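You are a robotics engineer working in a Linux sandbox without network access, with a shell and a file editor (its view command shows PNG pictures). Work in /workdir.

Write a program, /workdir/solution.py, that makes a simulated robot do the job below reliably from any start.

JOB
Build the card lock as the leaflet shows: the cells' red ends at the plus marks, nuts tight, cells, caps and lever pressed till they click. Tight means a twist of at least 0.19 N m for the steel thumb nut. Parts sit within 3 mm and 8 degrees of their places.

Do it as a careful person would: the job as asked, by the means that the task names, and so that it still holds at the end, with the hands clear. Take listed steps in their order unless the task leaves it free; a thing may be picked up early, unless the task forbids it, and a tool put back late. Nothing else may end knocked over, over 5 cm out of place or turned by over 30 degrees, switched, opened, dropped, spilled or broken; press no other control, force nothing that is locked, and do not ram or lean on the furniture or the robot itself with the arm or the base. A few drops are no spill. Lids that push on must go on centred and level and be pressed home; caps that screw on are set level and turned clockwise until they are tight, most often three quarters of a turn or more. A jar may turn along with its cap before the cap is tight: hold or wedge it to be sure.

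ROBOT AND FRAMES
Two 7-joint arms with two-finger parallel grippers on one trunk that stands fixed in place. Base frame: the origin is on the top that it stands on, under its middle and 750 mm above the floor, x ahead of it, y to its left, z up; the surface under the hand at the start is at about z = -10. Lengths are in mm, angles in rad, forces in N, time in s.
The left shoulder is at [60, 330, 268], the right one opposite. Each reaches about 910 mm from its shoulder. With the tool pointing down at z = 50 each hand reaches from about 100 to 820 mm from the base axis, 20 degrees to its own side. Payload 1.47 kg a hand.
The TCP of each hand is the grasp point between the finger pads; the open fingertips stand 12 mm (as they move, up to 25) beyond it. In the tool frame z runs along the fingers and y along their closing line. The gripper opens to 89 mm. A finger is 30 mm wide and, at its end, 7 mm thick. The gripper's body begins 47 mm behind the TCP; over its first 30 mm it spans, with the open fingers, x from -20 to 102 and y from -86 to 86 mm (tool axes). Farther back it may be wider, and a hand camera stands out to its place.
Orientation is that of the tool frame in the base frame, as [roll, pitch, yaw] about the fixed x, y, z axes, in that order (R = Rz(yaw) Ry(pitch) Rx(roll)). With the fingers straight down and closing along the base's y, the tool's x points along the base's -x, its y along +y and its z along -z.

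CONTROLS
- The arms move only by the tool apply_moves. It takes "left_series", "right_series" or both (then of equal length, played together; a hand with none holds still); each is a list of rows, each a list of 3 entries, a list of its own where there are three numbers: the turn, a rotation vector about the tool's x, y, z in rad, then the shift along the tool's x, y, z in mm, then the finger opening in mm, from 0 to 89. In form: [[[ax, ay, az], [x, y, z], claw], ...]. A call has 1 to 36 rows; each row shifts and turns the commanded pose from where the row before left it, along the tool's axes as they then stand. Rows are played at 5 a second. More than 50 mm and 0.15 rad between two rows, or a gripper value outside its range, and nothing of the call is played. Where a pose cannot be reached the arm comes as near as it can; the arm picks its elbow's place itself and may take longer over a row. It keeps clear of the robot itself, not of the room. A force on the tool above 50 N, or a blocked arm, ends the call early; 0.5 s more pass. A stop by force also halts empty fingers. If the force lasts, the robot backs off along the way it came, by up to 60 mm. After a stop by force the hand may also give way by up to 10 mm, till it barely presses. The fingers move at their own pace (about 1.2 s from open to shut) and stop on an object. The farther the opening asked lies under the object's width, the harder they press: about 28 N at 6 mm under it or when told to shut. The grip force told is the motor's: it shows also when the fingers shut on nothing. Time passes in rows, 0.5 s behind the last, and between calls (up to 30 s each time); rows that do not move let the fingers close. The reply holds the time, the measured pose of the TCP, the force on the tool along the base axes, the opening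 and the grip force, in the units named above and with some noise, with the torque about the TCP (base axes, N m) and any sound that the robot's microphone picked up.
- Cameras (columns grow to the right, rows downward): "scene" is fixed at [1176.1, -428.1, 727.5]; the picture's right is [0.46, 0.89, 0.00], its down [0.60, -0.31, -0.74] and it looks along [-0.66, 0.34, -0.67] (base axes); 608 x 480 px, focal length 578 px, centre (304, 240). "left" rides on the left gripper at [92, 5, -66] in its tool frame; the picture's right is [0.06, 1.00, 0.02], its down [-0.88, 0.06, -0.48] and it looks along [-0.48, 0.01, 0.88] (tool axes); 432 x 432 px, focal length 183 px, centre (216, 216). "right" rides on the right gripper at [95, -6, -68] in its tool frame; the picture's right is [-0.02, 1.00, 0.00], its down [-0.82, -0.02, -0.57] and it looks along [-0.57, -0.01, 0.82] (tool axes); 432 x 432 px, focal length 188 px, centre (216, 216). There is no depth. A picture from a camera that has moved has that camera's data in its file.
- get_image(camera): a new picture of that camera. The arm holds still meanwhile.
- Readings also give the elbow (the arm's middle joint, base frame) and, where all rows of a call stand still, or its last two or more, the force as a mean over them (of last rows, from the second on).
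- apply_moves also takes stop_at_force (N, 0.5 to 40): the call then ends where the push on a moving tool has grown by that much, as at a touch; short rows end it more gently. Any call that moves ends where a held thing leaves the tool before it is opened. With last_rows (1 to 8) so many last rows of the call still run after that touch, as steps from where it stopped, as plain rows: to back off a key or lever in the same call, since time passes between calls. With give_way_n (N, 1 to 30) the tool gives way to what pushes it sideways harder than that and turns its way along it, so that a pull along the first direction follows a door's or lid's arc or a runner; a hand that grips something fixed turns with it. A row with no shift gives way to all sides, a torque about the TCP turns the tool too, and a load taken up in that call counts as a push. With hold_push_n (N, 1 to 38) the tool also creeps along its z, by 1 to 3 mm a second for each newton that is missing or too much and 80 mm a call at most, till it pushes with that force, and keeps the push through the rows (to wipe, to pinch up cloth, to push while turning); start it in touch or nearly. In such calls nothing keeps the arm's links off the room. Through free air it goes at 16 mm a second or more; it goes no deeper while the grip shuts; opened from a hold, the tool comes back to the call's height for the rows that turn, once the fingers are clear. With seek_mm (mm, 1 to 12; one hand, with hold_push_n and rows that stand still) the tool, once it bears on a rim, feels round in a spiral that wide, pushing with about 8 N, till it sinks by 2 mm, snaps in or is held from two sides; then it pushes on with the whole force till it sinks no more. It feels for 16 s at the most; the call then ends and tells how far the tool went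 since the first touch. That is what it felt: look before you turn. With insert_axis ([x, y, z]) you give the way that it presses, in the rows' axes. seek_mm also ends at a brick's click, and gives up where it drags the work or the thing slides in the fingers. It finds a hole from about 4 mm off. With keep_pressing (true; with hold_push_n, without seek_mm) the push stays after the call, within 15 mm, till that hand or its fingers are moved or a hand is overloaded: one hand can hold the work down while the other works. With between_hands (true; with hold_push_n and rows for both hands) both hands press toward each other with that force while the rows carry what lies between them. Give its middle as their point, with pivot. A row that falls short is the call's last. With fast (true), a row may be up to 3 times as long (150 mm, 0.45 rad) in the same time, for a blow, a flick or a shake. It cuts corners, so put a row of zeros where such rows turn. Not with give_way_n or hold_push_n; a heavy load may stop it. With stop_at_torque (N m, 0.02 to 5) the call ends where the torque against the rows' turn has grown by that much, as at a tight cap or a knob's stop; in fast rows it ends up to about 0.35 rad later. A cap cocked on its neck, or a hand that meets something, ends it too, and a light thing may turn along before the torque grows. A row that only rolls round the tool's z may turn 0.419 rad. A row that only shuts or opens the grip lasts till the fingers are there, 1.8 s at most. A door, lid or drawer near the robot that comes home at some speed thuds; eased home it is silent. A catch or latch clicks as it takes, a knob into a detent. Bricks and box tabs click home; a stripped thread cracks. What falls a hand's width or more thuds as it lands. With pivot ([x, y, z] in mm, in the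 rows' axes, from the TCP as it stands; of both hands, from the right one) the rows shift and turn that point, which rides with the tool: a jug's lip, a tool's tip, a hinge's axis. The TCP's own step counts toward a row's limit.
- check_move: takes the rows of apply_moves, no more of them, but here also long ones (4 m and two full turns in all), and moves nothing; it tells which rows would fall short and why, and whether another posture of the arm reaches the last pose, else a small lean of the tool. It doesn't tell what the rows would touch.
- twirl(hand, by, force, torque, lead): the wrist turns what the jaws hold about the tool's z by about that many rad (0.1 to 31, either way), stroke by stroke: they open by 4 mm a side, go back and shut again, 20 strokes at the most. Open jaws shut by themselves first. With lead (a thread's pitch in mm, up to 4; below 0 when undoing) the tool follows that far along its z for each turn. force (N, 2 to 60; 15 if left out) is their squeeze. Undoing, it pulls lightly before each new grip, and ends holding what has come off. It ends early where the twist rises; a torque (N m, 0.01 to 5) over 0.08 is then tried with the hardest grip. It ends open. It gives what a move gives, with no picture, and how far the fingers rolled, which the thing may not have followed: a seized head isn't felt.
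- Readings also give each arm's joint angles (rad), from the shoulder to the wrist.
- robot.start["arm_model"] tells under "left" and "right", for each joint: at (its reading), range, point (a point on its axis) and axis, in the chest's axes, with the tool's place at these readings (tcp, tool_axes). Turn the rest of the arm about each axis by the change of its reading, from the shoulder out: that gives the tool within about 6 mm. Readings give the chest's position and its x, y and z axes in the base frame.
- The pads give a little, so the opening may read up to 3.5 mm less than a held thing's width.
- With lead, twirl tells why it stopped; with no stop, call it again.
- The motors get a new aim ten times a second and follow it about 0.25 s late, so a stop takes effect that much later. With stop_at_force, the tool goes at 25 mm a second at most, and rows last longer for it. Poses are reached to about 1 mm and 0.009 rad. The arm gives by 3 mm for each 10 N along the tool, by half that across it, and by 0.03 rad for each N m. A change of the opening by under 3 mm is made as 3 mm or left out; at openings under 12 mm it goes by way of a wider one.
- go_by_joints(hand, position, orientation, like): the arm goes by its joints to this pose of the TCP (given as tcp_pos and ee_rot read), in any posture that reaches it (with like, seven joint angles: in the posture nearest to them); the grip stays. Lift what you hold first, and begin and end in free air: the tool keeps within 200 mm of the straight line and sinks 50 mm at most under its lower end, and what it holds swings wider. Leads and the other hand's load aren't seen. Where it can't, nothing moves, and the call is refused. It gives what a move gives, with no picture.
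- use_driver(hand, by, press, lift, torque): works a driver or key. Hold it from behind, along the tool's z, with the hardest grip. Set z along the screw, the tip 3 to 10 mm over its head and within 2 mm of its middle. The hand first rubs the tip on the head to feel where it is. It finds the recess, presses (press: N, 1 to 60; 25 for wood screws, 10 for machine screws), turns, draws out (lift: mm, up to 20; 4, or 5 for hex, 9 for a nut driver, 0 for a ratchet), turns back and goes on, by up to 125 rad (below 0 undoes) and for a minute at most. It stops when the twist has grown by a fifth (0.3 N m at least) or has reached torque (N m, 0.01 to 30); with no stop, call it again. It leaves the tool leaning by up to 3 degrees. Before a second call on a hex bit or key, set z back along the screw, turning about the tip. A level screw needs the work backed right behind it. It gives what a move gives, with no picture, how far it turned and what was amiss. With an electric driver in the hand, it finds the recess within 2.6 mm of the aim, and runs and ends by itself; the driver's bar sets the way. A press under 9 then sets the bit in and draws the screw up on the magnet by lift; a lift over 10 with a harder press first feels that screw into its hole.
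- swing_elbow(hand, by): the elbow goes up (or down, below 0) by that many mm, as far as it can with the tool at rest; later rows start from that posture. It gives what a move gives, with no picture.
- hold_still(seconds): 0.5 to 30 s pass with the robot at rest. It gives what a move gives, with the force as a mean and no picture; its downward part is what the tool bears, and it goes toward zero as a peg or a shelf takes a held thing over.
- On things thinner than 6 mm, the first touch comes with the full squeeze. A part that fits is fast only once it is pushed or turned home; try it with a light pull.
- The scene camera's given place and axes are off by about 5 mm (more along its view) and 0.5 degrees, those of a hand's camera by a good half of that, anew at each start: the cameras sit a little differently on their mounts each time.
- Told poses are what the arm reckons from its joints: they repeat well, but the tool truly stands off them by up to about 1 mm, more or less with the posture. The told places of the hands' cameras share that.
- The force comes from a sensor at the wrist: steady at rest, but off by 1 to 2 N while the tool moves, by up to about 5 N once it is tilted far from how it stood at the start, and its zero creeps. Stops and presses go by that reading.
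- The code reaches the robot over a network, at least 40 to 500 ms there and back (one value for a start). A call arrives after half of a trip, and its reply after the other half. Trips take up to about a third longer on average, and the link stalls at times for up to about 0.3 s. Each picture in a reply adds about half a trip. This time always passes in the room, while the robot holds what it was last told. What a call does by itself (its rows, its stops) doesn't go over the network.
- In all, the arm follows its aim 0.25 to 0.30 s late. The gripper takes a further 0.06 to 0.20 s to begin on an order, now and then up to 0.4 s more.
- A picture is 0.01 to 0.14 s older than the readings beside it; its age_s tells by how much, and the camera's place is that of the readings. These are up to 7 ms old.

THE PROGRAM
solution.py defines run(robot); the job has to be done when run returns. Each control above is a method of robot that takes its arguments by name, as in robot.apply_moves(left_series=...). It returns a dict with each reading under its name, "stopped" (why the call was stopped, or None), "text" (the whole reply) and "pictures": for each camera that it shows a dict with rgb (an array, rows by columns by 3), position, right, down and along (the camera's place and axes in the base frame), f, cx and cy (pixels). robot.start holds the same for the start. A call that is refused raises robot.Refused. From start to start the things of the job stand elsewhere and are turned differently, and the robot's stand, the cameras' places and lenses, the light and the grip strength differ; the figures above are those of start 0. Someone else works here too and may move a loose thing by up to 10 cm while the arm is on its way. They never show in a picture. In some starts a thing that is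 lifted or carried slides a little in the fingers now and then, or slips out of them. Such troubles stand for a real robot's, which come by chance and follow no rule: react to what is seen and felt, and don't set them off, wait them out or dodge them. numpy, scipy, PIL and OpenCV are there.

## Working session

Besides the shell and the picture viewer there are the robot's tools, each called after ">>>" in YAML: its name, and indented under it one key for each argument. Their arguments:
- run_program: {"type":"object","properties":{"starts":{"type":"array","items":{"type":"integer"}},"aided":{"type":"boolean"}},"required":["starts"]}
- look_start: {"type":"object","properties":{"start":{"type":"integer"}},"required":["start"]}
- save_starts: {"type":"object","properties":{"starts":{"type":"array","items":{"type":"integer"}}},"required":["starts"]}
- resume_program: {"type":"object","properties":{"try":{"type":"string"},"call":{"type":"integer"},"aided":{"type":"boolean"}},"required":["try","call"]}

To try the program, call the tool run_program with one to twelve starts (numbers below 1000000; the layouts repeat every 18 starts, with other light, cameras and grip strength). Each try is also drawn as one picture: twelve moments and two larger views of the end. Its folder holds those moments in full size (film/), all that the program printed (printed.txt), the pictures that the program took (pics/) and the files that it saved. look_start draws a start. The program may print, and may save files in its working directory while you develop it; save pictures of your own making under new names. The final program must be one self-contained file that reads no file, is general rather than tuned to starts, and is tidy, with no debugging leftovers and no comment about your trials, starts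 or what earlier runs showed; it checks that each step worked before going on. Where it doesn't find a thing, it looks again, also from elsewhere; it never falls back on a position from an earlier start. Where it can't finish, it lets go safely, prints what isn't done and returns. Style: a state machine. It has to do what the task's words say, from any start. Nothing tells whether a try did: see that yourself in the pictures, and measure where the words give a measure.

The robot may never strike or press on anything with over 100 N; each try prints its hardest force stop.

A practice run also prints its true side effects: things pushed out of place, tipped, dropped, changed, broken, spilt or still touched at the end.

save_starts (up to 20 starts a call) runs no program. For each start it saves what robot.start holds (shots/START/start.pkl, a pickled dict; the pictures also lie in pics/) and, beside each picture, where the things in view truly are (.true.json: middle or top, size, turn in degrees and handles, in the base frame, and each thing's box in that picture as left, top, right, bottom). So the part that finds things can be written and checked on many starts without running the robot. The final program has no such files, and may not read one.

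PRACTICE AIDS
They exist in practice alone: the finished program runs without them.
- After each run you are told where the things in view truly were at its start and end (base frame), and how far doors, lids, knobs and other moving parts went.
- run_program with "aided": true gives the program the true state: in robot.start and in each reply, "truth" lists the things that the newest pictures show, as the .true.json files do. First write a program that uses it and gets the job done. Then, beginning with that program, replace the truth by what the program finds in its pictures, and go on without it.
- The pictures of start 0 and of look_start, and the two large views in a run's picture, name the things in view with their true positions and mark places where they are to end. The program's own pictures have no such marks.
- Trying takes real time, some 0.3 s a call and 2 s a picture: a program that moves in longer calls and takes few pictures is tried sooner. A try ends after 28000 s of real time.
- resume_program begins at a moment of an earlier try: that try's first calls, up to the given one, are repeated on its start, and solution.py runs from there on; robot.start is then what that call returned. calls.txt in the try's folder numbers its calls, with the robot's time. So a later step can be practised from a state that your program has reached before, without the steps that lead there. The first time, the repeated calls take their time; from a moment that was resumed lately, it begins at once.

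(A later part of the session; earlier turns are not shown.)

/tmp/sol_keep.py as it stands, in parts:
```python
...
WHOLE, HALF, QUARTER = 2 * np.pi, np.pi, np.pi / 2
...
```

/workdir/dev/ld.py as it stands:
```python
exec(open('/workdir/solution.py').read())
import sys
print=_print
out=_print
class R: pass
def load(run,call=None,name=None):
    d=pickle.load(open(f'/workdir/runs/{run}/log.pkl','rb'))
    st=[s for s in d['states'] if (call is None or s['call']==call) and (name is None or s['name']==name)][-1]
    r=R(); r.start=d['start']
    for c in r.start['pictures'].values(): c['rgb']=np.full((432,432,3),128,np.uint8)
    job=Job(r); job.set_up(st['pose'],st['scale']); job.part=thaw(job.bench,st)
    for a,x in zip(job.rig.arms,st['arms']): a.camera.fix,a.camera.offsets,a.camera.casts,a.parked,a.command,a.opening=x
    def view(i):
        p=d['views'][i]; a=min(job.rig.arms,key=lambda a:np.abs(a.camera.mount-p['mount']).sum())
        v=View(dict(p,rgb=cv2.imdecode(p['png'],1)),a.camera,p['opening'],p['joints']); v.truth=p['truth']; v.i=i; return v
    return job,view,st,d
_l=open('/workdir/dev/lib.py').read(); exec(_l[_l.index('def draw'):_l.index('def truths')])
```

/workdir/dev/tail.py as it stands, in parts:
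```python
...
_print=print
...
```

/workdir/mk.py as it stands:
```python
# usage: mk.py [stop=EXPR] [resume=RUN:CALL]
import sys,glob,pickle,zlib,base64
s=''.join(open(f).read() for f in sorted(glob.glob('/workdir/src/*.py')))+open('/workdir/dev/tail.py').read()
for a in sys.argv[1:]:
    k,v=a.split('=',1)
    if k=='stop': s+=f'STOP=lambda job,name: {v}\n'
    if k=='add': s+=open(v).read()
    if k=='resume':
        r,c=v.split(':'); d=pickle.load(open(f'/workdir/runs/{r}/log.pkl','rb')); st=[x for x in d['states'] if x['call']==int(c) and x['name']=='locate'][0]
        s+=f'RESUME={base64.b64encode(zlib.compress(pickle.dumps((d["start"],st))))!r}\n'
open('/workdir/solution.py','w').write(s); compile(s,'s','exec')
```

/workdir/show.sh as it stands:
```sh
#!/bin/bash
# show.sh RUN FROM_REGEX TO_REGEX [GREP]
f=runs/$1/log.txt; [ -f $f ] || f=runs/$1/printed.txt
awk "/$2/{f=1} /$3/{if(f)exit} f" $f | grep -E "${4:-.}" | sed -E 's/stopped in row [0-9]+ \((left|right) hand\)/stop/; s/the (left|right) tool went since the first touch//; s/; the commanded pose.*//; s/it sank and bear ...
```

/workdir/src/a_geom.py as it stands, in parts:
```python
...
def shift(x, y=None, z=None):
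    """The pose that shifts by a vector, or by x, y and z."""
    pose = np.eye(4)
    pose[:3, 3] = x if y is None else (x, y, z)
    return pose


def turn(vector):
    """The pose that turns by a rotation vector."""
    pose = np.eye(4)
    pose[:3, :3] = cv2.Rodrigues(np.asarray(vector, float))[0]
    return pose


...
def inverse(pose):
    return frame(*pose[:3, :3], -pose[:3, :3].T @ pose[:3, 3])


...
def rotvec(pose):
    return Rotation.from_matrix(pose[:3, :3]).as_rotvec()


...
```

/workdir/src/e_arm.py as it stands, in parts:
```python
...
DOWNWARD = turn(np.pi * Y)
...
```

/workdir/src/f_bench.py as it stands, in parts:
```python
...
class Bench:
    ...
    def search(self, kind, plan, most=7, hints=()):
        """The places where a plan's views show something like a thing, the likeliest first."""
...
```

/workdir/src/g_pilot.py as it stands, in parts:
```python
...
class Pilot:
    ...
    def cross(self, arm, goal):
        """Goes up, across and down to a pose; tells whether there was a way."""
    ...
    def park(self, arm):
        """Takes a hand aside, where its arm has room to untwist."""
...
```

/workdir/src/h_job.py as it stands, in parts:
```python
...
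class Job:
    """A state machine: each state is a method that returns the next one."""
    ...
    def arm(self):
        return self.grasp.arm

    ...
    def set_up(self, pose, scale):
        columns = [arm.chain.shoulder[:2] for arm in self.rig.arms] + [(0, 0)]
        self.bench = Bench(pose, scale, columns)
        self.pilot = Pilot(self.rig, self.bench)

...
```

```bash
        arm.feel((goal @ inverse(arm.hold) - arm.aim)[:3, 3] - 2 * Z, 3, step=2)
        self.let_go()
        return self.locate

    def carry(self):
        """Brings the load over its seat. The cover would hide the lock there, so it first stops beside it."""
        if self.part.kind == "cover":
            self.hover(self.goal @ shift(-100 * Y))
            self.follow_lock([self.check_hold()])
        goal = self.goal
        self.hover(goal)
        self.follow_lock([self.check_hold()])
        return self.insert if length((self.goal - goal)[:3, 3]) < 5 else self.carry

    def land(self, spot, level):
        """Lowers the load from a level above its seat, but off by a spot; tells how it then stands off the seat."""
        arm, goal = self.arm, self.goal
        home = shift(*spot[:2], 0) @ swing(goal, spot[2] * Z) @ inverse(arm.hold)
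        start = shift(level * Z) @ home
        arm.follow(raised(arm.aim, start[2, 3]), start, step=6)
        arm.feel(-(level + 7) * Z, 3, lean=True)
        if not self.holds():
            raise Setback(f"the {self.part.kind} has left the hand")
        off = (self.part.pose - goal)[:3, 3]
        log("land", spot * (1, 1, 57.3), "->", off, rotvec(self.part.pose @ inverse(goal)) * 57.3, arm.reading("ft_force"))
        return np.r_[off[:2], rotvec(self.part.pose @ inverse(goal))[2]], off[2]

    def insert(self):
        arm, step = self.arm, self.step
        level = 3 - self.bench.relief(but=self.part).headroom(self.body_at(self.goal), 3)
        arm.follow(shift((level + 2) * Z) @ self.goal @ inverse(arm.hold), step=10)
        self.follow_lock([self.check_hold()])
        rim, depth = step.rim * self.bench.scale, step.rim - step.snug
        if depth < 3:
            rim = self.land(-6 * self.bench.lock.pose[:3, 0], level)[1]
        hunch, spot = Hunch(self.part.shape.high[0]), ORIGIN
        for _ in range(MOST_HOPS):
            spot, height = self.land(spot, level)
            if height < rim - 0.45 * depth:
                self.let_go()
                return self.fasten
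            spot, level = hunch.best_after_miss(spot), height + 3
        raise Setback(f"the {step.kind} does not go into its seat")

    # ----- Making it fast

    def fasten(self):
        return self.inspect if self.fast else {"click": self.press, "thread": self.tighten}[self.step.fastening]

    def stand_over(self, homes, height):
        """Brings the hand to above the first of some poses that it can, and gives that pose."""
        for home in sorted(homes, key=lambda home: rows_needed(self.arm.aim, home)):
            if self.pilot.travel(self.arm, shift(height * Z) @ home):
                return home
        raise Setback(f"the hand does not get over the {self.step.kind}")

    def press(self):
        arm, step = self.arm, self.step
        top = self.bench.seat(step) @ shift((self.part.shape.high[2] + fingertip(0)) * Z)
        homes = [top @ turn(yaw * Z) @ DOWNWARD for yaw in fan(4)]
        home = self.stand_over(homes, step.rim + 12)
        arm.grip(0)
        arm.feel((home - arm.aim)[:3, 3] - 4 * Z, 3, step=2)
        log("touch", (arm.pose - home)[:3, 3], arm.reading("ft_force"))
        for push in PUSHES:
            if not self.fast:
                arm.play(arm.still(10), hold_push_n=push)
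                log("push", push, (arm.pose - home)[:3, 3], rotvec(arm.pose @ inverse(home)) * 57.3, arm.reading("ft_force"), heard(self))
        arm.back_off()
        self.part.pose = self.goal if self.fast else self.part.pose
        return self.inspect

    def tighten(self):
        arm, width = self.arm, 2 * self.part.shape.high[0]
        hub = self.bench.seat(self.step) @ shift((5.5 + fingertip(width)) * Z)
        homes = [hub @ turn(yaw * Z) @ DOWNWARD @ turn(-STROKE / 2 * Z) for yaw in fan(2)]
        home = self.stand_over([home for home in homes if self.pilot.may_roll(arm, home, STROKE)], 26)
        arm.grip(width + 8)
        if arm.feel((home - arm.aim)[:3, 3], 4, step=2.5) > 3:
            raise Setback("the fingers do not get round the nut")
        for _ in range(MOST_STROKES):
            stopped = self.rig.call("twirl", hand=arm.side, by=STROKE, torque=TIGHT, lead=1.0)["stopped"]
            log("twirl", (arm.pose - home)[:3, 3], rotvec(inverse(home) @ arm.pose), arm.width - width, heard(self) if stopped else "")
            arm.aim, arm.opening = arm.pose, width + 8
            if stopped:
                self.tight = "torque asked for" in stopped
                break
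            arm.roll_to(home)
        arm.back_off()
        self.part.pose = self.goal if self.fast else self.part.pose
        return self.inspect

    def inspect(self):
        """Looks at the part where the hand has left it, and at those built in before."""
        bench, part = self.bench, self.part
        views = self.pilot.circle([self.arm], part.middle, 120 + 0.7 * part.shape.radius, count=2)
        left = inverse(bench.lock.pose) @ part.pose
        self.follow_lock(views)
        screens, doubt, felt = bench.screens(but=part), slack(1.5, 1.5 / part.shape.radius), bench.lock.pose @ left
        poses = [fit(part.shape, pose, views, doubt, screens=screens)
                 for pose in (felt, anneal(part.shape, felt, views, doubt, screens))]
        ratings = [rate(part.shape, pose, views, screens) for pose in poses]
        best = int(ratings[1].edges > ratings[0].edges + 0.06)
        part.pose, part.rating = poses[best], ratings[best]
        note(self, f"seat{best}", part)
        if part.rating.edges < LIKELY:
            return self.locate
        state = self.judge()
        if part not in bench.parts:
            bench.drop_strays(views)
        return state

    # ----- When something has gone wrong, and the end

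    def recover(self):
        """Frees the hands, so that the bench can be looked over anew."""
        if self.grasp and self.holds():
            return self.put_aside
        for arm in (arm for arm in self.rig.arms if not arm.parked):
            arm.grip(max(arm.opening, arm.width + 6))
            arm.back_off()
        return self.survey if self.calibrated else self.find_chassis

    def put_aside(self):
        arm, grasp, relief = self.arm, self.grasp, self.bench.relief(but=self.part)
        for pose in [*self.lying([tip for tip, _ in RESTS[self.part.kind][:2]]), grasp.start]:
            tool = pose @ inverse(arm.hold)
            if tilt(tool) < MOST_TILT and clearance(relief, tool, grasp.release) > -2 and self.pilot.travel(
                    arm, shift(45 * Z) @ tool):
                grasp.goal = pose
                self.set_down()
                return self.survey
        raise Setback(f"there is no place for the {self.part.kind}")

    def withdraw(self):
        """Lowers what is still held onto what lies below it, takes the hands aside and tells how things stand."""
        for arm in sorted(self.rig.arms, key=lambda arm: arm.parked) if self.pilot else ():
            with contextlib.suppress(Setback, self.rig.robot.Refused):
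                if arm.load:
                    arm.feel(-arm.aim[2, 3] * Z, 3, step=4)
                    self.let_go()
                self.pilot.park(arm)
        print(f"Not done: {', '.join(step.kind for step in self.steps)}." if self.steps else "The lock is built.")


def run(robot):
    Job(robot).run()
E
cat > /tmp/e.py <<'E'
exec(open('/workdir/dev/ed.py').read())
sub('src/a_geom.py','import contextlib','import collections\nimport contextlib')
T='dev/tail.py'
sub(T,"built=list(G['built'])","built=[(LEAFLET.index(s),p) for s,p in b.built.items()]")
sub(T,"(a.camera.fix,a.camera.casts[:20],a.parked,a.aim,a.opening)","(a.camera.fix,a.camera.offsets,a.camera.casts[:20],a.parked,a.command,a.opening)")
sub(T,"a.camera.fix,a.camera.casts,a.parked,a.aim,a.opening=x","a.camera.fix,a.camera.offsets,a.camera.casts,a.parked,a.command,a.opening=x")
sub(T,"""def _vi(s,picture,camera,opening):
    _init(s,picture,camera,opening)""","""def _vi(s,picture,camera,opening,joints):
    _init(s,picture,camera,opening,joints)""")
sub(T,"opening=opening,truth","opening=opening,joints=joints,call=G['calls'],truth")
between(T,"_bi=Bench.build_in","def thaw","")
sub(T,"    for step,T in zip(LEAFLET,st['built']): b.parts.append(Part(step.kind,b.shapes[step.kind],st['lock']@T)); b.build_in(b.parts[-1],step)\n","    b.built={LEAFLET[n]:T for n,T in st['built']}; b.reshape()\n")
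sub(T," job.steps=job.steps[len(job.steps)-st['left']:];"," job.calibrated=True;")
sub(T,"            if 'heard' in r['text']","""            for t in (r.get('truth') or []) if 'job' in G else ():
                k=NAMES.get(t['name'],t['name']); x=np.r_[t['centre'],t['tilt']]; l=G.setdefault('seen',{}).get(k); j=G['job']
                if k in('cell','nut'): continue
                if j.part and j.part.kind==k and j.part in j.bench.parts and G.get('state') not in('locate','choose_grasp','survey'): G['seen'].pop(k,None); continue
                if l is None or np.abs(l-x).max()>2.5:
                    if l is not None: log('TRUE-MOVE',G['calls'],n,k,l,'->',x)
                    G['seen'][k]=x
            if 'heard' in r['text']""")
sub(T,"    if job.bench: G['states'].append(freeze(job,state.__name__))","    G['state']=state.__name__\n    if job.bench: G['states'].append(freeze(job,state.__name__))")
sub(T,"WALL=5000","WALL=7000")
L='dev/ld.py'
sub(L," job.steps=job.steps[len(job.steps)-st['left']:];","")
sub(L,"a.camera.fix,a.camera.casts,a.parked,a.aim,a.opening=x","a.camera.fix,a.camera.offsets,a.camera.casts,a.parked,a.command,a.opening=x")
sub(L,"p['opening']);","p['opening'],p['joints']);")
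E
python /tmp/e.py && python mk.py && python -m pyflakes solution.py 2>/dev/null | head
```

```text
(no output)
```

>>> run_program:
  starts: [6,8,9,17]
  aided: true

```text
start 6: the program ran to its end; ended at 1949 s after 958 calls; force stops 0; side effects: none; picture: runs/022_start6/film.png
truly, at the start (base frame, mm): spring cassette middle [281.0, 323.0, 10.0], turned 74.0 degrees; square spindle middle [406.0, -284.0, 28.0], turned -121.0 degrees; clutch motor middle [468.0, -72.0, 13.0], turned 99.0 degrees; reader circuit middle [283.0, -334.0, 10.0], turned -33.0 degrees; bronze lock cover middle [255.0, 14.0, 17.0], turned -110.0 degrees; lock cell middle [469.0, 289.0, 9.0], turned 70.0 degrees; lock cell middle [457.0, 190.0, 9.0], turned -90.0 degrees; lock cell middle [428.0, 281.0, 9.0], turned 84.0 degrees; lock cell middle [395.0, 191.0, 9.0], turned -102.0 degrees; steel thumb nut middle [387.0, 328.0, 10.0], turned -16.0 degrees; steel thumb nut middle [330.0, 242.0, 10.0], turned -125.0 degrees; round reader cap middle [472.0, -184.0, 9.0], turned 102.0 degrees; green signal lens middle [147.0, -46.0, -2.0], turned -79.0 degrees; door lever middle [245.0, -258.0, 13.0], turned -33.0 degrees; lock chassis middle [382.0, -9.0, 40.0], turned -96.0 degrees; card lock board middle [339.0, -4.0, 10.0], turned -96.0 degrees
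truly, at the end (base frame, mm): bronze lock cover middle [383.0, -8.0, 46.0], turned -97.0 degrees; steel thumb nut middle [368.0, -136.0, 68.0], turned -132.0 degrees; steel thumb nut middle [397.0, 119.0, 68.0], turned -37.0 degrees; round reader cap middle [380.0, -28.0, 65.0], turned -63.0 degrees; green signal lens middle [385.0, 11.0, 65.0], turned 6.0 degrees; door lever middle [324.0, -100.0, 84.0], turned -96.0 degrees
[958] The lock is built.
[958] END left 0 t 1949.1

start 8: the program ran to its end; ended at 3178 s after 1824 calls; force stops 0; side effects: none; picture: runs/022_start8/film.png
truly, at the start (base frame, mm): spring cassette middle [385.0, -224.0, 13.0], turned 105.0 degrees; square spindle middle [473.0, -277.0, 30.0], turned 4.0 degrees; clutch motor middle [364.0, -181.0, 15.0], turned 63.0 degrees; reader circuit middle [317.0, -281.0, 13.0], turned 20.0 degrees; bronze lock cover middle [288.0, 99.0, 19.0], turned -90.0 degrees; lock cell middle [485.0, 267.0, 12.0], turned 84.0 degrees; lock cell middle [482.0, 180.0, 12.0], turned -91.0 degrees; lock cell middle [454.0, 289.0, 12.0], turned 76.0 degrees; lock cell middle [443.0, 195.0, 12.0], turned 86.0 degrees; steel thumb nut middle [383.0, 234.0, 12.0], turned 86.0 degrees; steel thumb nut middle [360.0, 207.0, 12.0], turned 92.0 degrees; round reader cap middle [260.0, 370.0, 1.0], turned -22.0 degrees; green signal lens middle [194.0, 12.0, 1.0], turned 69.0 degrees; door lever middle [192.0, -261.0, 10.0], turned 123.0 degrees; lock chassis middle [416.0, -5.0, 41.0], turned -94.0 degrees; card lock board middle [374.0, -2.0, 12.0], turned -94.0 degrees
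truly, at the end (base frame, mm): square spindle middle [408.0, -99.0, 61.0], turned 83.0 degrees; bronze lock cover middle [415.0, -4.0, 47.0], turned -94.0 degrees; steel thumb nut middle [405.0, -128.0, 69.0], turned -54.0 degrees; steel thumb nut middle [423.0, 118.0, 69.0], turned 88.0 degrees; round reader cap middle [413.0, -23.0, 65.0], turned 156.0 degrees; green signal lens middle [416.0, 14.0, 65.0], turned 159.0 degrees; door lever middle [191.0, -262.0, 10.0], turned 122.0 degrees; card lock board middle [374.0, -1.0, 12.0], turned -94.0 degrees; lock chassis middle [414.0, -5.0, 41.0], turned -94.0 degrees
[316] Setback: the left hand did not arrive: stopped in row 4 (left hand): the held thing left the tool; the commanded pose is now the measured one.
[697] Setback: the right hand did not arrive: stopped in row 17 (right hand): the held thing left the tool; the commanded pose is now the measured one.
[1247] Setback: the left hand did not arrive: it fell short.
[1366] Setback: the left hand did not arrive: it fell short.
[1492] Setback: the left hand did not arrive: it fell short.
[1609] Setback: the left hand did not arrive: it fell short.
[1708] Setback: the left hand did not arrive: it fell short.
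[1820] Setback: the left hand did not arrive: it fell short.
[1824] Not done: lever.
[1824] END left 1 t 3177.6

start 9: the program ran to its end; ended at 2013 s after 1007 calls; force stops 0; side effects: none; picture: runs/022_start9/film.png
truly, at the start (base frame, mm): spring cassette middle [500.0, -23.0, 17.0], turned 72.0 degrees; square spindle middle [434.0, -229.0, 34.0], turned -69.0 degrees; clutch motor middle [315.0, 19.0, 19.0], turned 41.0 degrees; reader circuit middle [359.0, -268.0, 17.0], turned -120.0 degrees; bronze lock cover middle [205.0, 184.0, 23.0], turned 81.0 degrees; lock cell middle [489.0, 322.0, 16.0], turned 85.0 degrees; lock cell middle [483.0, 230.0, 16.0], turned -99.0 degrees; lock cell middle [417.0, 347.0, 16.0], turned 81.0 degrees; lock cell middle [410.0, 259.0, 16.0], turned 84.0 degrees; steel thumb nut middle [343.0, 333.0, 16.0], turned -141.0 degrees; steel thumb nut middle [344.0, 250.0, 16.0], turned 138.0 degrees; round reader cap middle [300.0, 404.0, 7.0], turned -170.0 degrees; green signal lens middle [163.0, 22.0, 4.0], turned -142.0 degrees; door lever middle [152.0, -189.0, 14.0], turned -158.0 degrees; card lock leaflet middle [649.0, -19.0, 126.0], turned -95.0 degrees; lock chassis middle [394.0, 41.0, 46.0], turned -95.0 degrees
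truly, at the end (base frame, mm): bronze lock cover middle [394.0, 41.0, 52.0], turned -96.0 degrees; steel thumb nut middle [406.0, 166.0, 74.0], turned 147.0 degrees; steel thumb nut middle [382.0, -84.0, 74.0], turned -162.0 degrees; round reader cap middle [392.0, 22.0, 71.0], turned 163.0 degrees; green signal lens middle [396.0, 60.0, 71.0], turned 148.0 degrees; door lever middle [338.0, -51.0, 89.0], turned -95.0 degrees
[1007] The lock is built.
[1007] END left 0 t 2013.0

start 17: the program ran to its end; ended at 1869 s after 951 calls; force stops 0; side effects: none; picture: runs/022_start17/film.png
truly, at the start (base frame, mm): spring cassette middle [389.0, -228.0, 10.0], turned 41.0 degrees; square spindle middle [420.0, -335.0, 27.0], turned -24.0 degrees; clutch motor middle [498.0, 3.0, 13.0], turned -63.0 degrees; reader circuit middle [315.0, -316.0, 10.0], turned 30.0 degrees; bronze lock cover middle [190.0, -69.0, 15.0], turned -85.0 degrees; lock cell middle [525.0, 236.0, 9.0], turned 90.0 degrees; lock cell middle [498.0, 162.0, 9.0], turned -95.0 degrees; lock cell middle [465.0, 239.0, 9.0], turned 83.0 degrees; lock cell middle [441.0, 168.0, 9.0], turned 82.0 degrees; steel thumb nut middle [431.0, 294.0, 10.0], turned -9.0 degrees; steel thumb nut middle [370.0, 208.0, 10.0], turned 106.0 degrees; round reader cap middle [305.0, 332.0, -3.0], turned 125.0 degrees; green signal lens middle [332.0, 227.0, 9.0], turned 63.0 degrees; door lever middle [255.0, -274.0, 25.0], turned -5.0 degrees; lock chassis middle [408.0, -38.0, 40.0], turned -95.0 degrees; card lock leaflet middle [656.0, -58.0, 124.0], turned -99.0 degrees
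truly, at the end (base frame, mm): bronze lock cover middle [409.0, -39.0, 46.0], turned -96.0 degrees; steel thumb nut middle [396.0, -164.0, 68.0], turned -129.0 degrees; steel thumb nut middle [420.0, 88.0, 68.0], turned -12.0 degrees; round reader cap middle [407.0, -58.0, 64.0], turned -149.0 degrees; green signal lens middle [410.0, -19.0, 64.0], turned 137.0 degrees; door lever middle [353.0, -132.0, 83.0], turned -94.0 degrees
[951] The lock is built.
[951] END left 0 t 1868.6
```

```bash
cd /workdir && ./show.sh 022_start17 'locate cover' 'zzz' | grep -vE "^ (track|hold|pregrasp|left)" | awk '!/twirl/ || (c++%6==0) || /rose/' | cut -c1-210
```

```text
[508 t844 cpu124 v105] locate cover
 close 20 cover [189.6 -68.8 15.5] z [-0.18 0.02 0.98] <m0.65 e0.66 p0.96 s0.92> err [-0.4 0.2 0.5] tilt 11 yaw -85.0
[520 t864 cpu126 v108] judge cover
[520 t864 cpu126 v108] choose_grasp cover
 grasp True left 0.70 tilt 0.18/0.00 [-0. 0. 14.87] 56 18 8
 MISS 526 [-0.1 2.47 -0.94] [-0.2 -0.29 0.21]
[530 t882 cpu126 v108] pick cover
[536 t891 cpu126 v110] carry cover
[547 t901 cpu127 v112] insert cover
 land [0. 0. 0.] -> [0.59 -0.95 -0.05] [0. -0.04 -0.03] [-0.2 1.1 1.8]
[554 t917 cpu127 v113] fasten cover
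[554 t917 cpu127 v113] inspect cover
 seat0 cover [408.3 -38.9 46.1] z [0. -0. 1.] <m0.55 e0.64 p0.89 s0.66> err [0.3 0.1 0.1] tilt 0 yaw -95.0
 SEAT cover [0.57 0.5 -0.31] 0.27 <m0.55 e0.64 p0.89 s0.66> True
 piece spindle <m0.39 e0.53 p0.80 s0.46>
 piece cover <m0.55 e0.64 p0.89 s0.66>
[562 t924 cpu128 v115] locate nut
 close 20 nut [370.5 208.2 9.6] z [-0.01 -0.01 1.] <m0.43 e0.43 p0.96 s0.98> err [0.5 -0.8 -0.4] tilt 0 yaw 106.0
[573 t934 cpu129 v118] judge nut
[573 t934 cpu129 v118] choose_grasp nut
 grasp True right 0.29 tilt 0.01/0.00 [0. 0. 2.63] 25 18 8
[581 t952 cpu129 v118] pick nut
[587 t960 cpu130 v120] carry nut
[592 t968 cpu130 v121] insert nut
 land [0. 0. 0.] -> [-0.28 0.45 4.7] [0.2 0.13 -0.07] [-0.8 -0.6 1.9]
[598 t978 cpu130 v122] fasten nut
[598 t978 cpu130 v122] tighten nut
 twirl [-0.4 -0.41 0.14] [0. -0. 1.4] 12.64 
 twirl [-0.11 0.19 -0.16] [-0. -0. 1.4] 11.14 
 twirl [-0.21 0.19 -0.26] [0. -0. 1.39] 12.34 
 twirl [-0.31 0.09 -0.17] [-0. 0. 1.4] 13.24 
 twirl [-0.22 -0.1 0.33] [0. 0. 1.4] 11.44 
 twirl [0.08 0.4 0.13] [-0. -0. 1.38] 12.64 fingers rolled: 1.047 ; strokes: 3 ; stopped: the twist at the wrist rose to the torque asked for
[653 t1235 cpu130 v122] inspect nut
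 seat0 nut [420.5 87.9 67.7] z [-0.05 -0.03 1.] <m0.43 e0.45 p0.89 s0.89> err [0.5 -0.1 -0.3] tilt 0 yaw -13.0
 SEAT nut [0.39 0.44 -0.45] 3.61 <m0.43 e0.45 p0.89 s0.89> True
 piece cover <m0.44 e0.61 p0.86 s0.44>
[662 t1245 cpu131 v124] locate nut
 close 20 nut [431.8 293.9 9.6] z [0.02 -0.03 1.] <m0.48 e0.48 p0.97 s0.99> err [0.8 -0.1 -0.4] tilt 0 yaw -9.0
[681 t1267 cpu132 v127] judge nut
[681 t1267 cpu132 v127] choose_grasp nut
 grasp True left 0.47 tilt 0.04/0.00 [0. 0. 3.13] 25 18 8
[685 t1274 cpu133 v127] pick nut
[691 t1282 cpu133 v129] carry nut
[697 t1293 cpu133 v130] insert nut
 land [0. 0. 0.] -> [-0.23 0.44 4.59] [-0.08 0.13 0.16] [-0.7 3.1 2.]
[703 t1303 cpu133 v131] fasten nut
[703 t1303 cpu133 v131] tighten nut
 twirl [-0.09 0.11 -0.63] [-0. -0. 1.41] 12.04 
 twirl [0.32 0.31 -0.22] [0. -0. 1.4] 12.34 
 twirl [0.13 0.31 -0.11] [0. 0. 1.4] 13.24 
 twirl [0.03 0.11 -0.01] [0. 0. 1.4] 11.44 
 twirl [0.27 -0.5 -1.17] [-0.01 -0. 0.21] 12.34 fingers rolled: 0.157 ; strokes: 2 ; stopped: the twist at the wrist rose to the torque asked for
[761 t1566 cpu134 v131] inspect nut
 seat0 nut [395.6 -164.3 67.8] z [0.01 -0.02 1.] <m0.44 e0.45 p0.96 s0.89> err [-0.4 -0.3 -0.2] tilt 0 yaw -129.0
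 SEAT nut [0.38 -0.11 -0.38] 1.00 <m0.44 e0.45 p0.96 s0.89> True
 piece spindle <m0.40 e0.51 p0.91 s0.52>
 piece cover <m0.49 e0.61 p0.87 s0.58>
[769 t1574 cpu134 v133] locate cap
 close 20 cap [305.6 332.5 -2.2] z [0.01 0.01 1.] <m0.62 e0.62 p0.83 s0.99> err [0.6 0.5 0.8] tilt 0 yaw 125.0
[781 t1588 cpu135 v136] judge cap
[781 t1588 cpu135 v136] choose_grasp cap
 grasp True right 0.73 tilt 0.01/0.00 [0. 0. 4.34] 38 18 8
 MISS 786 [0.24 2.42 0.38] [0.09 0.02 0.09]
[789 t1606 cpu136 v136] pick cap
[795 t1614 cpu136 v138] carry cap
[800 t1620 cpu136 v139] insert cap
 land [0.57 5.97 0.03] -> [0.86 6.16 2.43] [-0.1 -0.1 -0.22] [-1.1 -0.3 1.9]
 land [0. 0. 0.] -> [0.26 0.03 0.73] [-0.16 -0.1 0.3] [-1.6 -0.8 2.3]
[808 t1633 cpu137 v140] fasten cap
[808 t1633 cpu137 v140] press cap
 touch [0.44 0.16 0.78] [-0.5 -0.1 0.1]
 push 14 [0.94 0.46 0.48] [0.18 -0.01 0.01] [-5.9 -3.7 16.1] 
 push 22 [0.94 0.66 0.39] [0.05 -0.11 -0.1] [-6.9 -6.1 21.1] 
 SOUND 818 apply_moves snap
 push 30 [0.24 0.46 -0.61] [-0.34 0.04 -0.1] [-12.3 -9.6 30.3] heard: snap
[819 t1652 cpu137 v140] inspect cap
 seat0 cap [406.9 -58.1 65.] z [-0. 0. 1.] <m0.65 e0.65 p0.76 s0.99> err [-0.1 -0.1 1.] tilt 0 yaw -149.0
 SEAT cap [-0.14 -0.14 0.26] 0.21 <m0.65 e0.65 p0.76 s0.99> True
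 piece spindle <m0.32 e0.44 p0.86 s0.44>
 piece cover <m0.46 e0.69 p0.94 s0.35>
[829 t1675 cpu137 v142] locate lens
 close 20 lens [333.2 226.4 10.1] z [-0. 0.03 1.] <m0.56 e0.55 p0.98 s1.00> err [0.2 -0.6 1.1] tilt 0 yaw 63.0
[846 t1700 cpu138 v145] judge lens
[846 t1700 cpu138 v145] choose_grasp lens
 grasp True right 0.64 tilt 0.03/0.00 [0. 0. 5.14] 15 18 8
[856 t1718 cpu139 v145] pick lens
[862 t1726 cpu139 v147] carry lens
[868 t1732 cpu139 v148] insert lens
 land [0.58 5.97 0.03] -> [0.63 6.08 2.96] [0.07 0.01 -0.06] [-1.2 -0.7 1.6]
 land [0. 0. 0.] -> [0.58 0.47 1.46] [0.06 -0.11 -0.06] [-0.6 -0.3 2.]
[876 t1746 cpu140 v149] fasten lens
[876 t1746 cpu140 v149] press lens
 touch [0.15 0.22 0.35] [-0.8 -0.2 0.1]
 SOUND 882 apply_moves snap
 push 14 [0.35 0.12 -0.95] [-0.05 0.01 -0.06] [-6. -4.9 13.4] heard: snap
[883 t1756 cpu140 v149] inspect lens
 seat0 lens [410.8 -19.7 65.4] z [-0.02 -0. 1.] <m0.58 e0.58 p0.75 s1.00> err [0.8 -0.7 1.4] tilt 0 yaw 137.0
 SEAT lens [0.19 0.15 0.6] 1.28 <m0.58 e0.58 p0.75 s1.00> True
 piece spindle <m0.35 e0.48 p0.87 s0.46>
 piece cover <m0.42 e0.64 p0.95 s0.35>
[892 t1768 cpu141 v151] locate lever
 close 20 lever [254.6 -273.7 24.6] z [0. 0.01 1.] <m0.51 e0.51 p0.98 s0.96> err [-0.4 0.3 -0.4] tilt 0 yaw -5.0
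[904 t1789 cpu143 v154] judge lever
[904 t1789 cpu143 v154] choose_grasp lever
 grasp True left 0.25 tilt 0.02/0.00 [0. 0. 28.96] 23 18 8
 MISS 912 [1.33 1.41 -0.6] [0.07 -0.08 -0.08]
[915 t1811 cpu144 v154] pick lever
[921 t1819 cpu144 v156] carry lever
[926 t1826 cpu144 v157] insert lever
 land [0. 0. 0.] -> [-0.08 -0.52 0.62] [-0.08 0.18 -0.02] [0.1 0.9 1.7]
 TRUE-SLIDE 931 apply_moves [46.4 -0.1 32.1] -> [48.2 -2.3 35.4] 31.30
[932 t1838 cpu144 v158] fasten lever
[932 t1838 cpu144 v158] press lever
 touch [0.56 -0.59 2.79] [0.3 0.9 2.1]
 SOUND 938 apply_moves snap
 push 14 [5.66 -0.79 0.19] [-0.37 -0.35 0.01] [4.6 3.6 13.5] heard: snap
[939 t1850 cpu144 v158] inspect lever
 seat0 lever [353.9 -131.3 82.5] z [0.01 -0. 1.] <m0.42 e0.44 p0.89 s0.84> err [0.9 0.7 -0.5] tilt 0 yaw -94.0
 SEAT lever [-0.04 0.12 -0.71] 1.43 <m0.42 e0.44 p0.89 s0.84> True
 piece cover <m0.39 e0.56 p0.95 s0.41>
The lock is built.
END left 0 t 1868.6
```

View /workdir/runs/022_start17/film.png

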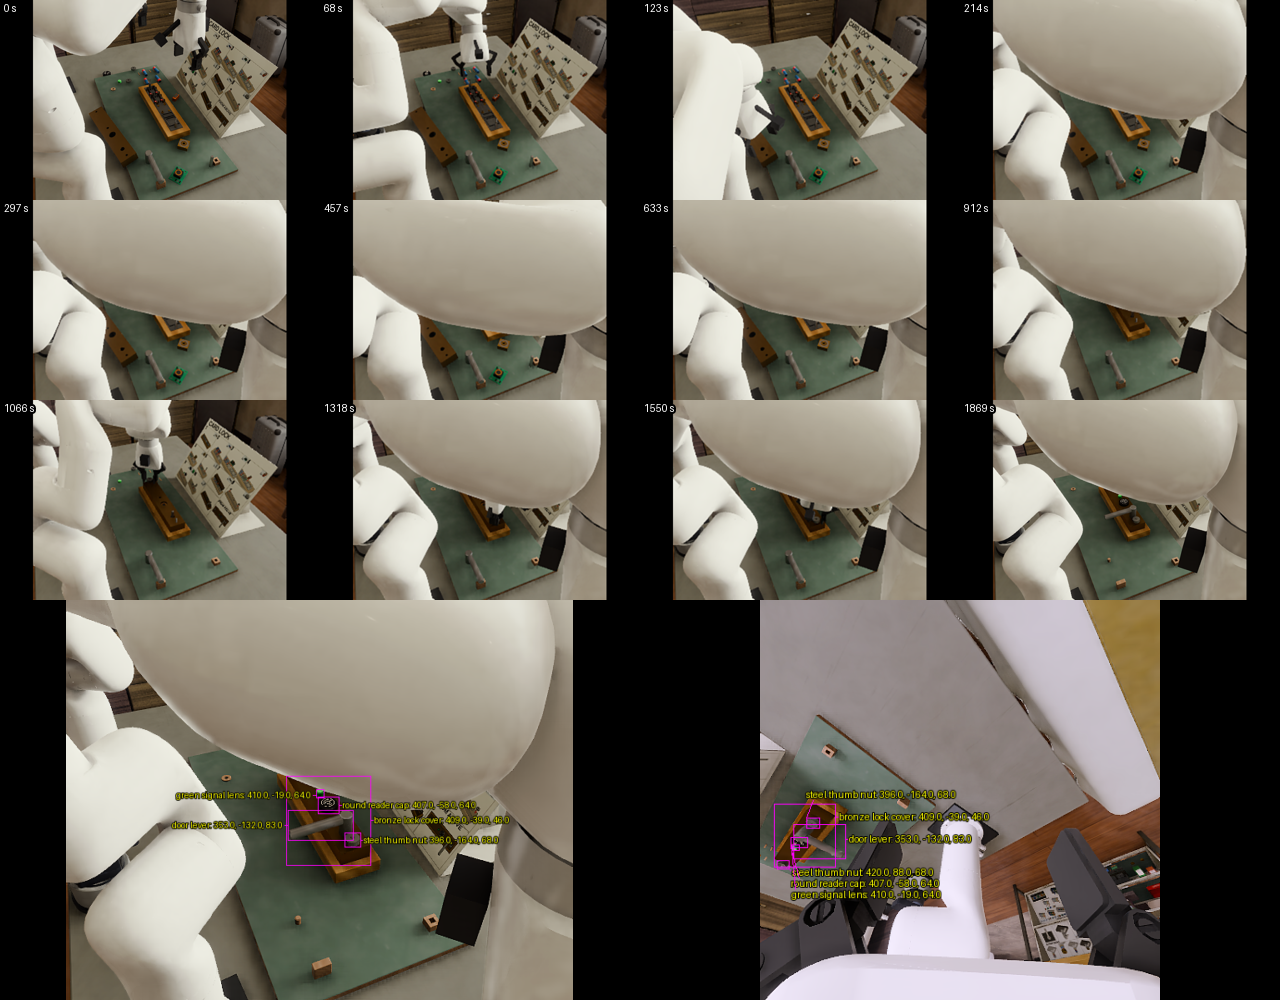

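```bash
cd /workdir && ./show.sh 022_start8 'locate lever' 'zzz' | head -34 | cut -c1-220; export OMP_NUM_THREADS=1; cat > /tmp/t.py <<'E'
exec(open('/workdir/dev/ld.py').read())
job,view,st,d=load('022_start8',1247,'recover')
for c,r,q in d['drift']:
    if 1215<c<1255: print(c,r,q)
print(st['arms'][0][4])
E
python /tmp/t.py; sed -n 1238,1249p runs/022_start8/calls.txt | tr '\n' ';'; for s in 6 9; do ./show.sh 022_start$s 'locate lever' 'zzz' | grep -vE "^ (track|pregrasp)" | cut -c1-200; done
```

```text
[1220 t2208 cpu241 v211] locate lever
 close 20 lever [190.6 -261.5 10.7] z [-0.85 -0.52 0.02] <m0.47 e0.49 p0.95 s0.88> err [-0.4 0.5 0.7] tilt 90 yaw 122.0
[1236 t2236 cpu244 v214] judge lever
[1236 t2236 cpu244 v214] choose_grasp lever
 [275.07 48.5 17.17] [6.42 inf 5.68 5.68 5.72 6.01 5.43 5.38 6.12 6.93 7.03 6.64 6.28 6.42 7.28 6.95 6.42 6.32 6.62 6.4 6.34 6.22 6.22 6.24]
 grasp False left 3.18 tilt 0.33/0.23 [-1.46 -30.3 33.7] 17 10 8
 SHORT 1243 left hand would fall short: row 29 (row 29: the arm would meet the other arm; short by 18.0 mm and 0.035 rad; another posture of the arm reaches the l
 SHORT 1244 left hand would fall short: row 28, 29 (row 28: the arm would meet the other arm; short by 12.0 mm and 0.017 rad; another posture of the arm reaches t
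 MISS 1247 [-7.86 -15.74 -6.69] [-0.02 -0.17 0.09]
Setback: the left hand did not arrive: it fell short.
[1247 t2277 cpu257 v214] recover lever
[1248 t2278 cpu257 v214] survey lever
 course blocked [15 16 17 18 19 20 21] 23
 SHORT 1249 left hand would fall short: row 1 (row 1: the arm would meet the other arm; short by 3.0 mm and 0.0 rad; another posture of the arm reaches the last p
 course blocked [7 8 9 10 11] 22
 track 0 [-0.03 0.07] 0.09 0.59
[1340 t2386 cpu260 v237] take_stock lever
 found lever [190.8 -261.4 10.5] z [-0.85 -0.52 0.01] <m0.46 e0.48 p0.86 s0.89> err [-0.2 0.6 0.5] tilt 90 yaw 122.0
[1340 t2386 cpu283 v237] locate lever
 close 20 lever [190.9 -261.6 10.7] z [-0.85 -0.53 -0.] <m0.49 e0.47 p0.90 s1.04> err [-0.1 0.4 0.7] tilt 90 yaw 122.0
[1355 t2433 cpu286 v240] judge lever
[1355 t2433 cpu286 v240] choose_grasp lever
 [275.07 48.5 17.17] [6.42 inf 5.67 5.68 5.71 6.01 5.43 5.38 6.12 6.93 7.03 6.64 6.28 6.42 7.28 6.94 6.41 6.32 6.61 6.39 6.33 6.21 6.22 6.24]
 grasp False left 3.02 tilt 0.32/0.23 [-1.95 -30.38 33.78] 17 10 8
 SHORT 1362 left hand would fall short: row 29 (row 29: the arm would meet the other arm; short by 17.0 mm and 0.035 rad; another posture of the arm reaches the l
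 SHORT 1363 left hand would fall short: row 28, 29 (row 28: the arm would meet the other arm; short by 9.0 mm and 0.017 rad; another posture of the arm reaches th
 MISS 1366 [-6.38 -17.65 -5.23] [0. -0.04 -0.09]
Setback: the left hand did not arrive: it fell short.
[1366 t2477 cpu299 v240] recover lever
[1367 t2478 cpu299 v240] survey lever
 MISS 1414 [0.05 -2.14 -3.16] [-0.07 -0.07 0.08]
 track 0 [-0.17 0.1] -0.12 0.58
[1471 t2588 cpu302 v268] take_stock lever
 found lever [190.9 -261.5 11.] z [-0.85 -0.53 -0.] <m0.48 e0.50 p0.91 s0.89> err [-0.1 0.5 1.] tilt 90 yaw 122.0
1219 [-1.93 -0.44  2.7   1.85  0.23  0.9  -3.01] [ 0.82  0.41  0.    1.86 -0.    0.88 -2.85]
1224 [-2.4   0.58  2.79  2.95 -0.07  1.02  2.08] [ 0.43 -0.55  0.    2.94  0.14  1.03  1.91]
1229 [-2.31  0.6   2.88  3.01 -0.22  0.73 -2.36] [ 0.62 -0.58  0.    3.01  0.    0.71 -2.52]
1235 [-2.09  0.18  2.38  2.67 -0.04  0.89 -2.79] [ 0.31 -0.13  0.    2.67  0.11  0.89 -2.92]
1241 [-3.06  0.79  2.48  2.24 -0.45  1.58  0.47] [-0.92 -0.56  0.    2.26  0.    1.44 -0.02]
1253 [-0.57 -0.97 -0.46  3.02 -0.17  1.27 -2.3 ] [-0.97 -0.9   0.    3.03  0.18  1.27 -2.62]
[[   0.53   -0.85   -0.02  183.2 ]
 [  -0.81   -0.5    -0.32 -217.6 ]
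 [   0.26    0.19   -0.95  144.5 ]
 [   0.      0.      0.      1.  ]]
1238 2252.4 s apply_moves;1239 2253.4 s swing_elbow;1240 2260.6 s apply_moves;1241 2261.8 s swing_elbow;1242 2265.8 s go_by_joints;1243 2265.9 s check_move;1244 2266.0 s check_move;1245 2266.2 s check_move;1246 2274.0 s apply_moves;1247 2277.2 s apply_moves;1248 2278.0 s apply_moves;1249 2278.2 s check_move;[866 t1773 cpu143 v151] locate lever
 close 20 lever [244.8 -257.3 13.] z [-0.55 -0.84 0.01] <m0.54 e0.53 p0.91 s1.01> err [-0.2 0.7 -0.] tilt 90 yaw -33.0
[880 t1794 cpu145 v154] judge lever
[880 t1794 cpu145 v154] choose_grasp lever
 [240.69 51.13 14.36] [7.31 inf 5.92 5.93 5.96 6.05 6.07 5.41 7.1 6.98 7.1 7.51 6.53 6.58 8.06 7.6 7.24 7.05 7.17 7.26 7.19 6.48 6.48 6.5]
 grasp False left 0.96 tilt 0.04/0.00 [-8. 0. 5.73] 23 18 8
[889 t1823 cpu156 v154] pick lever
 left -0.53 width -0.20 28.4 [-0.1 -1.2 0.9]
 hold v155 [0.53 0.58] [-0.4 -0. -0.2] [-0.2 0.3 0.3] [-1.2 -0.1 0.5] [-0.6 0.9 0.4] err [0.4 -0.9 0.2]
[895 t1832 cpu156 v156] set_down lever
 hold v156 [0.41 0.47] [0.2 -0.1 -0.1] [0. 0.1 -0.1] [-0.7 -0.3 0.7] [-0.6 1.5 0.] err [0.2 -0.9 -0.1]
[902 t1846 cpu156 v157] locate lever
 close 20 lever [263.7 4.7 14.2] z [-0.87 0.5 0.] <m0.52 e0.52 p0.96 s0.96> err [-0.3 0.7 1.2] tilt 90 yaw -120.0
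[914 t1862 cpu159 v160] judge lever
[914 t1862 cpu159 v160] choose_grasp lever
 grasp True right 6.48 tilt 0.44/1.27 [1.35 -30.74 35.16] 18 10 8
 MISS 919 [-0.06 -1.85 -2.44] [0.07 0.07 -0.04]
[922 t1880 cpu160 v160] pick lever
 left 0.42 width -0.25 27.5 [0.3 0.3 0.2]
 hold v161 [0.5 0.52] [0.2 0.4 0.] [-0.3 0.2 -0.4] [0.6 0.3 1.] [-0.4 1.5 -0.2] err [0.2 -1.1 -1.4]
[928 t1890 cpu160 v162] carry lever
 SLID v162 [0.37 0.53] [-0.3 -0.1 -0.1] [0.6 0.2 0.3] [1. -0. 2.] [0.3 3.7 -0.1] err [0.6 -0.1 -0.6]
[932 t1897 cpu161 v163] insert lever
 hold v163 [0.5 0.5] [-0.1 -0. 0.1] [-0.6 -0.1 0.3] [-0.2 -0. 0.3] [-0.7 -0. 0.4] err [0.3 0.1 -0.1]
 land [0. 0. 0.] -> [0.1 0.73 1.15] [0.03 0.12 0.28] [-2. -0.7 3.5]
 TRUE-SLIDE 937 apply_moves [-12.5 12.7 38.5] -> [-14.8 18.4 40.9] 25.20
 TRUE-MOVE 937 apply_moves spindle [372. -106. 60. 0.] -> [371. -105. 60. 3.]
[938 t1911 cpu161 v164] fasten lever
[938 t1911 cpu161 v164] press lever
 touch [0.81 0.98 3.5] [-0.3 0. 0.8]
 push 14 [4.51 1.19 1.19] [0.4 -0.57 -0.11] [1.8 -2.1 13.8] 
 TRUE-MOVE 945 apply_moves spindle [371. -105. 60. 3.] -> [372. -106. 60. 0.]
 SOUND 945 apply_moves snap
 push 22 [6.51 -0.51 0.09] [0.25 -0.33 -0.22] [0.4 -8.1 22.4] heard: snap
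[946 t1929 cpu161 v164] inspect lever
 seat0 lever [324.8 -99.7 84.] z [0. -0.01 1.] <m0.50 e0.50 p0.94 s0.92> err [0.8 0.3 0.] tilt 0 yaw -96.0
 SEAT lever [-0.85 -0.2 0.42] 0.78 <m0.50 e0.50 p0.94 s0.92> True
 piece cover <m0.34 e0.51 p0.93 s0.34>
The lock is built.
END left 0 t 1949.1
[953 t1900 cpu137 v147] locate lever
 close 20 lever [154.1 -188.4 14.5] z [-0.37 0.93 -0.02] <m0.46 e0.46 p0.94 s0.97> err [0.1 0.6 0.5] tilt 90 yaw -158.0
[965 t1914 cpu140 v150] judge lever
[965 t1914 cpu140 v150] choose_grasp lever
 grasp True right 6.17 tilt 0.57/1.15 [-0.36 -36.63 34.09] 17 18 8
[969 t1922 cpu141 v150] pick lever
 left 0.35 width -0.03 27.8 [0.1 0.4 0.5]
 hold v151 [0.43 0.44] [-0.1 0.2 -0.1] [0.1 -0.3 0.] [-0.3 0.4 0.7] [-0.2 -2. -0.3] err [0. 0.6 -0.9]
[975 t1930 cpu142 v152] carry lever
 hold v152 [0.36 0.41] [0. 0.1 0.] [0.1 -0. 0.] [-1.4 -0. 0.7] [0.4 -0.1 0.2] err [0.1 -0.2 -1.4]
[980 t1943 cpu142 v153] insert lever
 hold v153 [0.36 0.42] [0. -0. -0.1] [-0.1 0. 0.1] [-1.4 -0.1 0.5] [-0.2 0.5 0.2] err [0.3 0.1 -1.9]
 land [0. 0. 0.] -> [-0.58 0.35 1.96] [0.12 -0.51 -0.11] [-1.9 -0.9 2.3]
 TRUE-SLIDE 985 apply_moves [6.1 -10.5 35.5] -> [7.9 -16.5 38.3] 25.20
 TRUE-MOVE 985 apply_moves spindle [383. -55. 66. 0.] -> [384. -55. 66. 4.]
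[986 t1956 cpu142 v154] fasten lever
[986 t1956 cpu142 v154] press lever
 touch [0.79 0.47 3.31] [-0.3 0.1 1.4]
 SOUND 993 apply_moves snap
 push 14 [5.48 -0.33 0.71] [-0.08 -0.84 -0.42] [5.2 -4.2 11.5] heard: snap
 TRUE-MOVE 994 apply_moves spindle [384. -55. 66. 4.] -> [385. -55. 66. 1.]
[994 t1978 cpu142 v154] inspect lever
 seat0 lever [339. -51. 88.9] z [0. -0. 1.] <m0.42 e0.43 p0.83 s0.93> err [1. -0. -0.1] tilt 0 yaw -95.0
 SEAT lever [-0.57 -0.78 0.11] 0.88 <m0.42 e0.43 p0.83 s0.93> True
 piece cover <m0.43 e0.62 p0.95 s0.38>
 MISS 1007 [0.33 -1.09 -1.71] [-0.15 -0.13 -0.23]
The lock is built.
END left 0 t 2013.0
```

```bash
cd /workdir && cat > dev/probe.py <<'E'

import re
def run(robot):
    job=Job(robot); rig=job.rig
    job.set_up(shift(420,0,3)@turn(-QUARTER*Z),.96)
    L,Rr=rig.arms
    job.pilot.park(Rr)
    def probe(arm,col,az,yaw,z,lean=0):
        d=np.array([np.cos(az),np.sin(az),0]); att=turn(np.cross(Z,d)*lean)@turn((az+yaw)*Z)@DOWNWARD
        rs=np.arange(260,80,-6)
        poses=[arm.aim]+[shift(np.r_[col,z]+r*d)@att for r in rs]
        ch=[inverse(a)@b for a,b in itertools.pairwise(poses)]
        t=robot.check_move(**{arm.side+'_series':[[rotvec(c).tolist(),c[:3,3].tolist(),60] for c in ch]})['text']
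        m=re.search(r'\(row (\d+): ([^;]*)',t)
        if not m: return 'ok'
        n=int(m[1]); w=m[2]
        return f"{rs[n-1]}{'O' if 'other' in w else 'S' if 'itself' in w or 'own' in w else '?'+w[-22:]}"
    for col,azs in (((60,-330),(0.3,0.8)),((60,330),(0,-.8)),((0,0),(0,))):
      for az in azs:
        for z,lean in ((30,0),(140,0),(140,.3),(30,.3),(30,.6),(140,.6)):
            _print(col,az,z,lean,*[probe(L,col,az,y,z,lean) for y in (0,.8,1.57,2.3,-.8,-1.57,-2.3)])
E
python mk.py add=dev/probe.py
```

```text
(no output)
```

>>> run_program:
  starts: [8]
  aided: true

```text
start 8: the program ran to its end; ended at 31 s after 212 calls; force stops 0; side effects: none; picture: runs/023_start8/film.png
truly, at the start (base frame, mm): spring cassette middle [385.0, -224.0, 13.0], turned 105.0 degrees; square spindle middle [473.0, -277.0, 30.0], turned 4.0 degrees; clutch motor middle [364.0, -181.0, 15.0], turned 63.0 degrees; reader circuit middle [317.0, -281.0, 13.0], turned 20.0 degrees; bronze lock cover middle [288.0, 99.0, 19.0], turned -90.0 degrees; lock cell middle [485.0, 267.0, 12.0], turned 84.0 degrees; lock cell middle [482.0, 180.0, 12.0], turned -91.0 degrees; lock cell middle [454.0, 289.0, 12.0], turned 76.0 degrees; lock cell middle [443.0, 195.0, 12.0], turned 86.0 degrees; steel thumb nut middle [383.0, 234.0, 12.0], turned 86.0 degrees; steel thumb nut middle [360.0, 207.0, 12.0], turned 92.0 degrees; round reader cap middle [260.0, 370.0, 1.0], turned -22.0 degrees; green signal lens middle [194.0, 12.0, 1.0], turned 69.0 degrees; door lever middle [192.0, -261.0, 10.0], turned 123.0 degrees; lock chassis middle [416.0, -5.0, 41.0], turned -94.0 degrees; card lock board middle [374.0, -2.0, 12.0], turned -94.0 degrees
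truly, at the end (base frame, mm): spring cassette middle [385.0, -224.0, 13.0], turned 105.0 degrees; square spindle middle [473.0, -277.0, 30.0], turned 4.0 degrees; clutch motor middle [364.0, -181.0, 15.0], turned 63.0 degrees; reader circuit middle [317.0, -281.0, 13.0], turned 20.0 degrees; bronze lock cover middle [288.0, 99.0, 19.0], turned -90.0 degrees; lock cell middle [485.0, 267.0, 12.0], turned 84.0 degrees; lock cell middle [482.0, 180.0, 12.0], turned -91.0 degrees; lock cell middle [454.0, 289.0, 12.0], turned 76.0 degrees; lock cell middle [443.0, 195.0, 12.0], turned 86.0 degrees; steel thumb nut middle [383.0, 234.0, 12.0], turned 86.0 degrees; steel thumb nut middle [360.0, 207.0, 12.0], turned 92.0 degrees; round reader cap middle [260.0, 370.0, 1.0], turned -22.0 degrees; green signal lens middle [194.0, 12.0, 1.0], turned 69.0 degrees; door lever middle [192.0, -261.0, 10.0], turned 123.0 degrees; lock chassis middle [416.0, -5.0, 41.0], turned -94.0 degrees; card lock board middle [374.0, -2.0, 12.0], turned -94.0 degrees
 body 260?(1 is at the shoulder) 260?(1 is at the shoulder)
(60, 330) 0 30 0.6 110? meet the robot's body 122? meet the robot's body 134? meet the robot's body 122? meet the robot's body 122? meet the robot's body 260?(1 is at the shoulder) 260?(1 is at the shoulder)
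(60, 330) 0 140 0.6 116? meet the robot's body 110? meet the robot's body 116? meet the robot's body 110? meet the robot's body 110? meet the robot's body 260?(1 is at the shoulder) 260?(1 is at the shoulder)
(60, 330) -0.8 30 0 176? meet the robot's body 176? meet the robot's body 176? meet the robot's body 176? meet the robot's body 194?(1 is at the shoulder) 260?(1 is at the shoulder) 260?(1 is at the shoulder)
(60, 330) -0.8 140 0 164? meet the robot's body 116? meet the robot's body 152? meet the robot's body 116? meet the robot's body 116? meet the robot's body 260?(1 is at the shoulder) 260?(1 is at the shoulder)
(60, 330) -0.8 140 0.3 146? meet the robot's body 110? meet the robot's body 122? meet the robot's body 104? meet the robot's body 98? meet the robot's body 260?(1 is at the shoulder) 260?(1 is at the shoulder)
(60, 330) -0.8 30 0.3 140? meet the robot's body 122? meet the robot's body 128? meet the robot's body 116? meet the robot's body 110? meet the robot's body 260?(1 is at the shoulder) 260?(1 is at the shoulder)
(60, 330) -0.8 30 0.6 116? meet the robot's body 122? meet the robot's body 128? meet the robot's body 110? meet the robot's body 110? meet the robot's body 260?(1 is at the shoulder) 260?(1 is at the shoulder)
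(60, 330) -0.8 140 0.6 116? meet the robot's body 110? meet the robot's body 110? meet the robot's body 98? meet the robot's body 98? meet the robot's body 260?(1 is at the shoulder) 260?(1 is at the shoulder)
(0, 0) 0 30 0 116? meet the robot's body 92? meet the robot's body 110? meet the robot's body 92? meet the robot's body 92? meet the robot's body 110? meet the robot's body 260?(1 is at the shoulder)
(0, 0) 0 140 0 92? meet the robot's body ok ok ok ok ok 260?(1 is at the shoulder)
(0, 0) 0 140 0.3 ok ok ok ok ok ok 260?(1 is at the shoulder)
(0, 0) 0 30 0.3 ok 92? meet the robot's body 104? meet the robot's body 92? meet the robot's body 92? meet the robot's body 104? meet the robot's body 260?(1 is at the shoulder)
(0, 0) 0 30 0.6 ok 92? meet the robot's body 98? meet the robot's body 92? meet the robot's body 92? meet the robot's body 98? meet the robot's body 260?(1 is at the shoulder)
(0, 0) 0 140 0.6 ok ok ok ok ok ok 260?(1 is at the shoulder)
```

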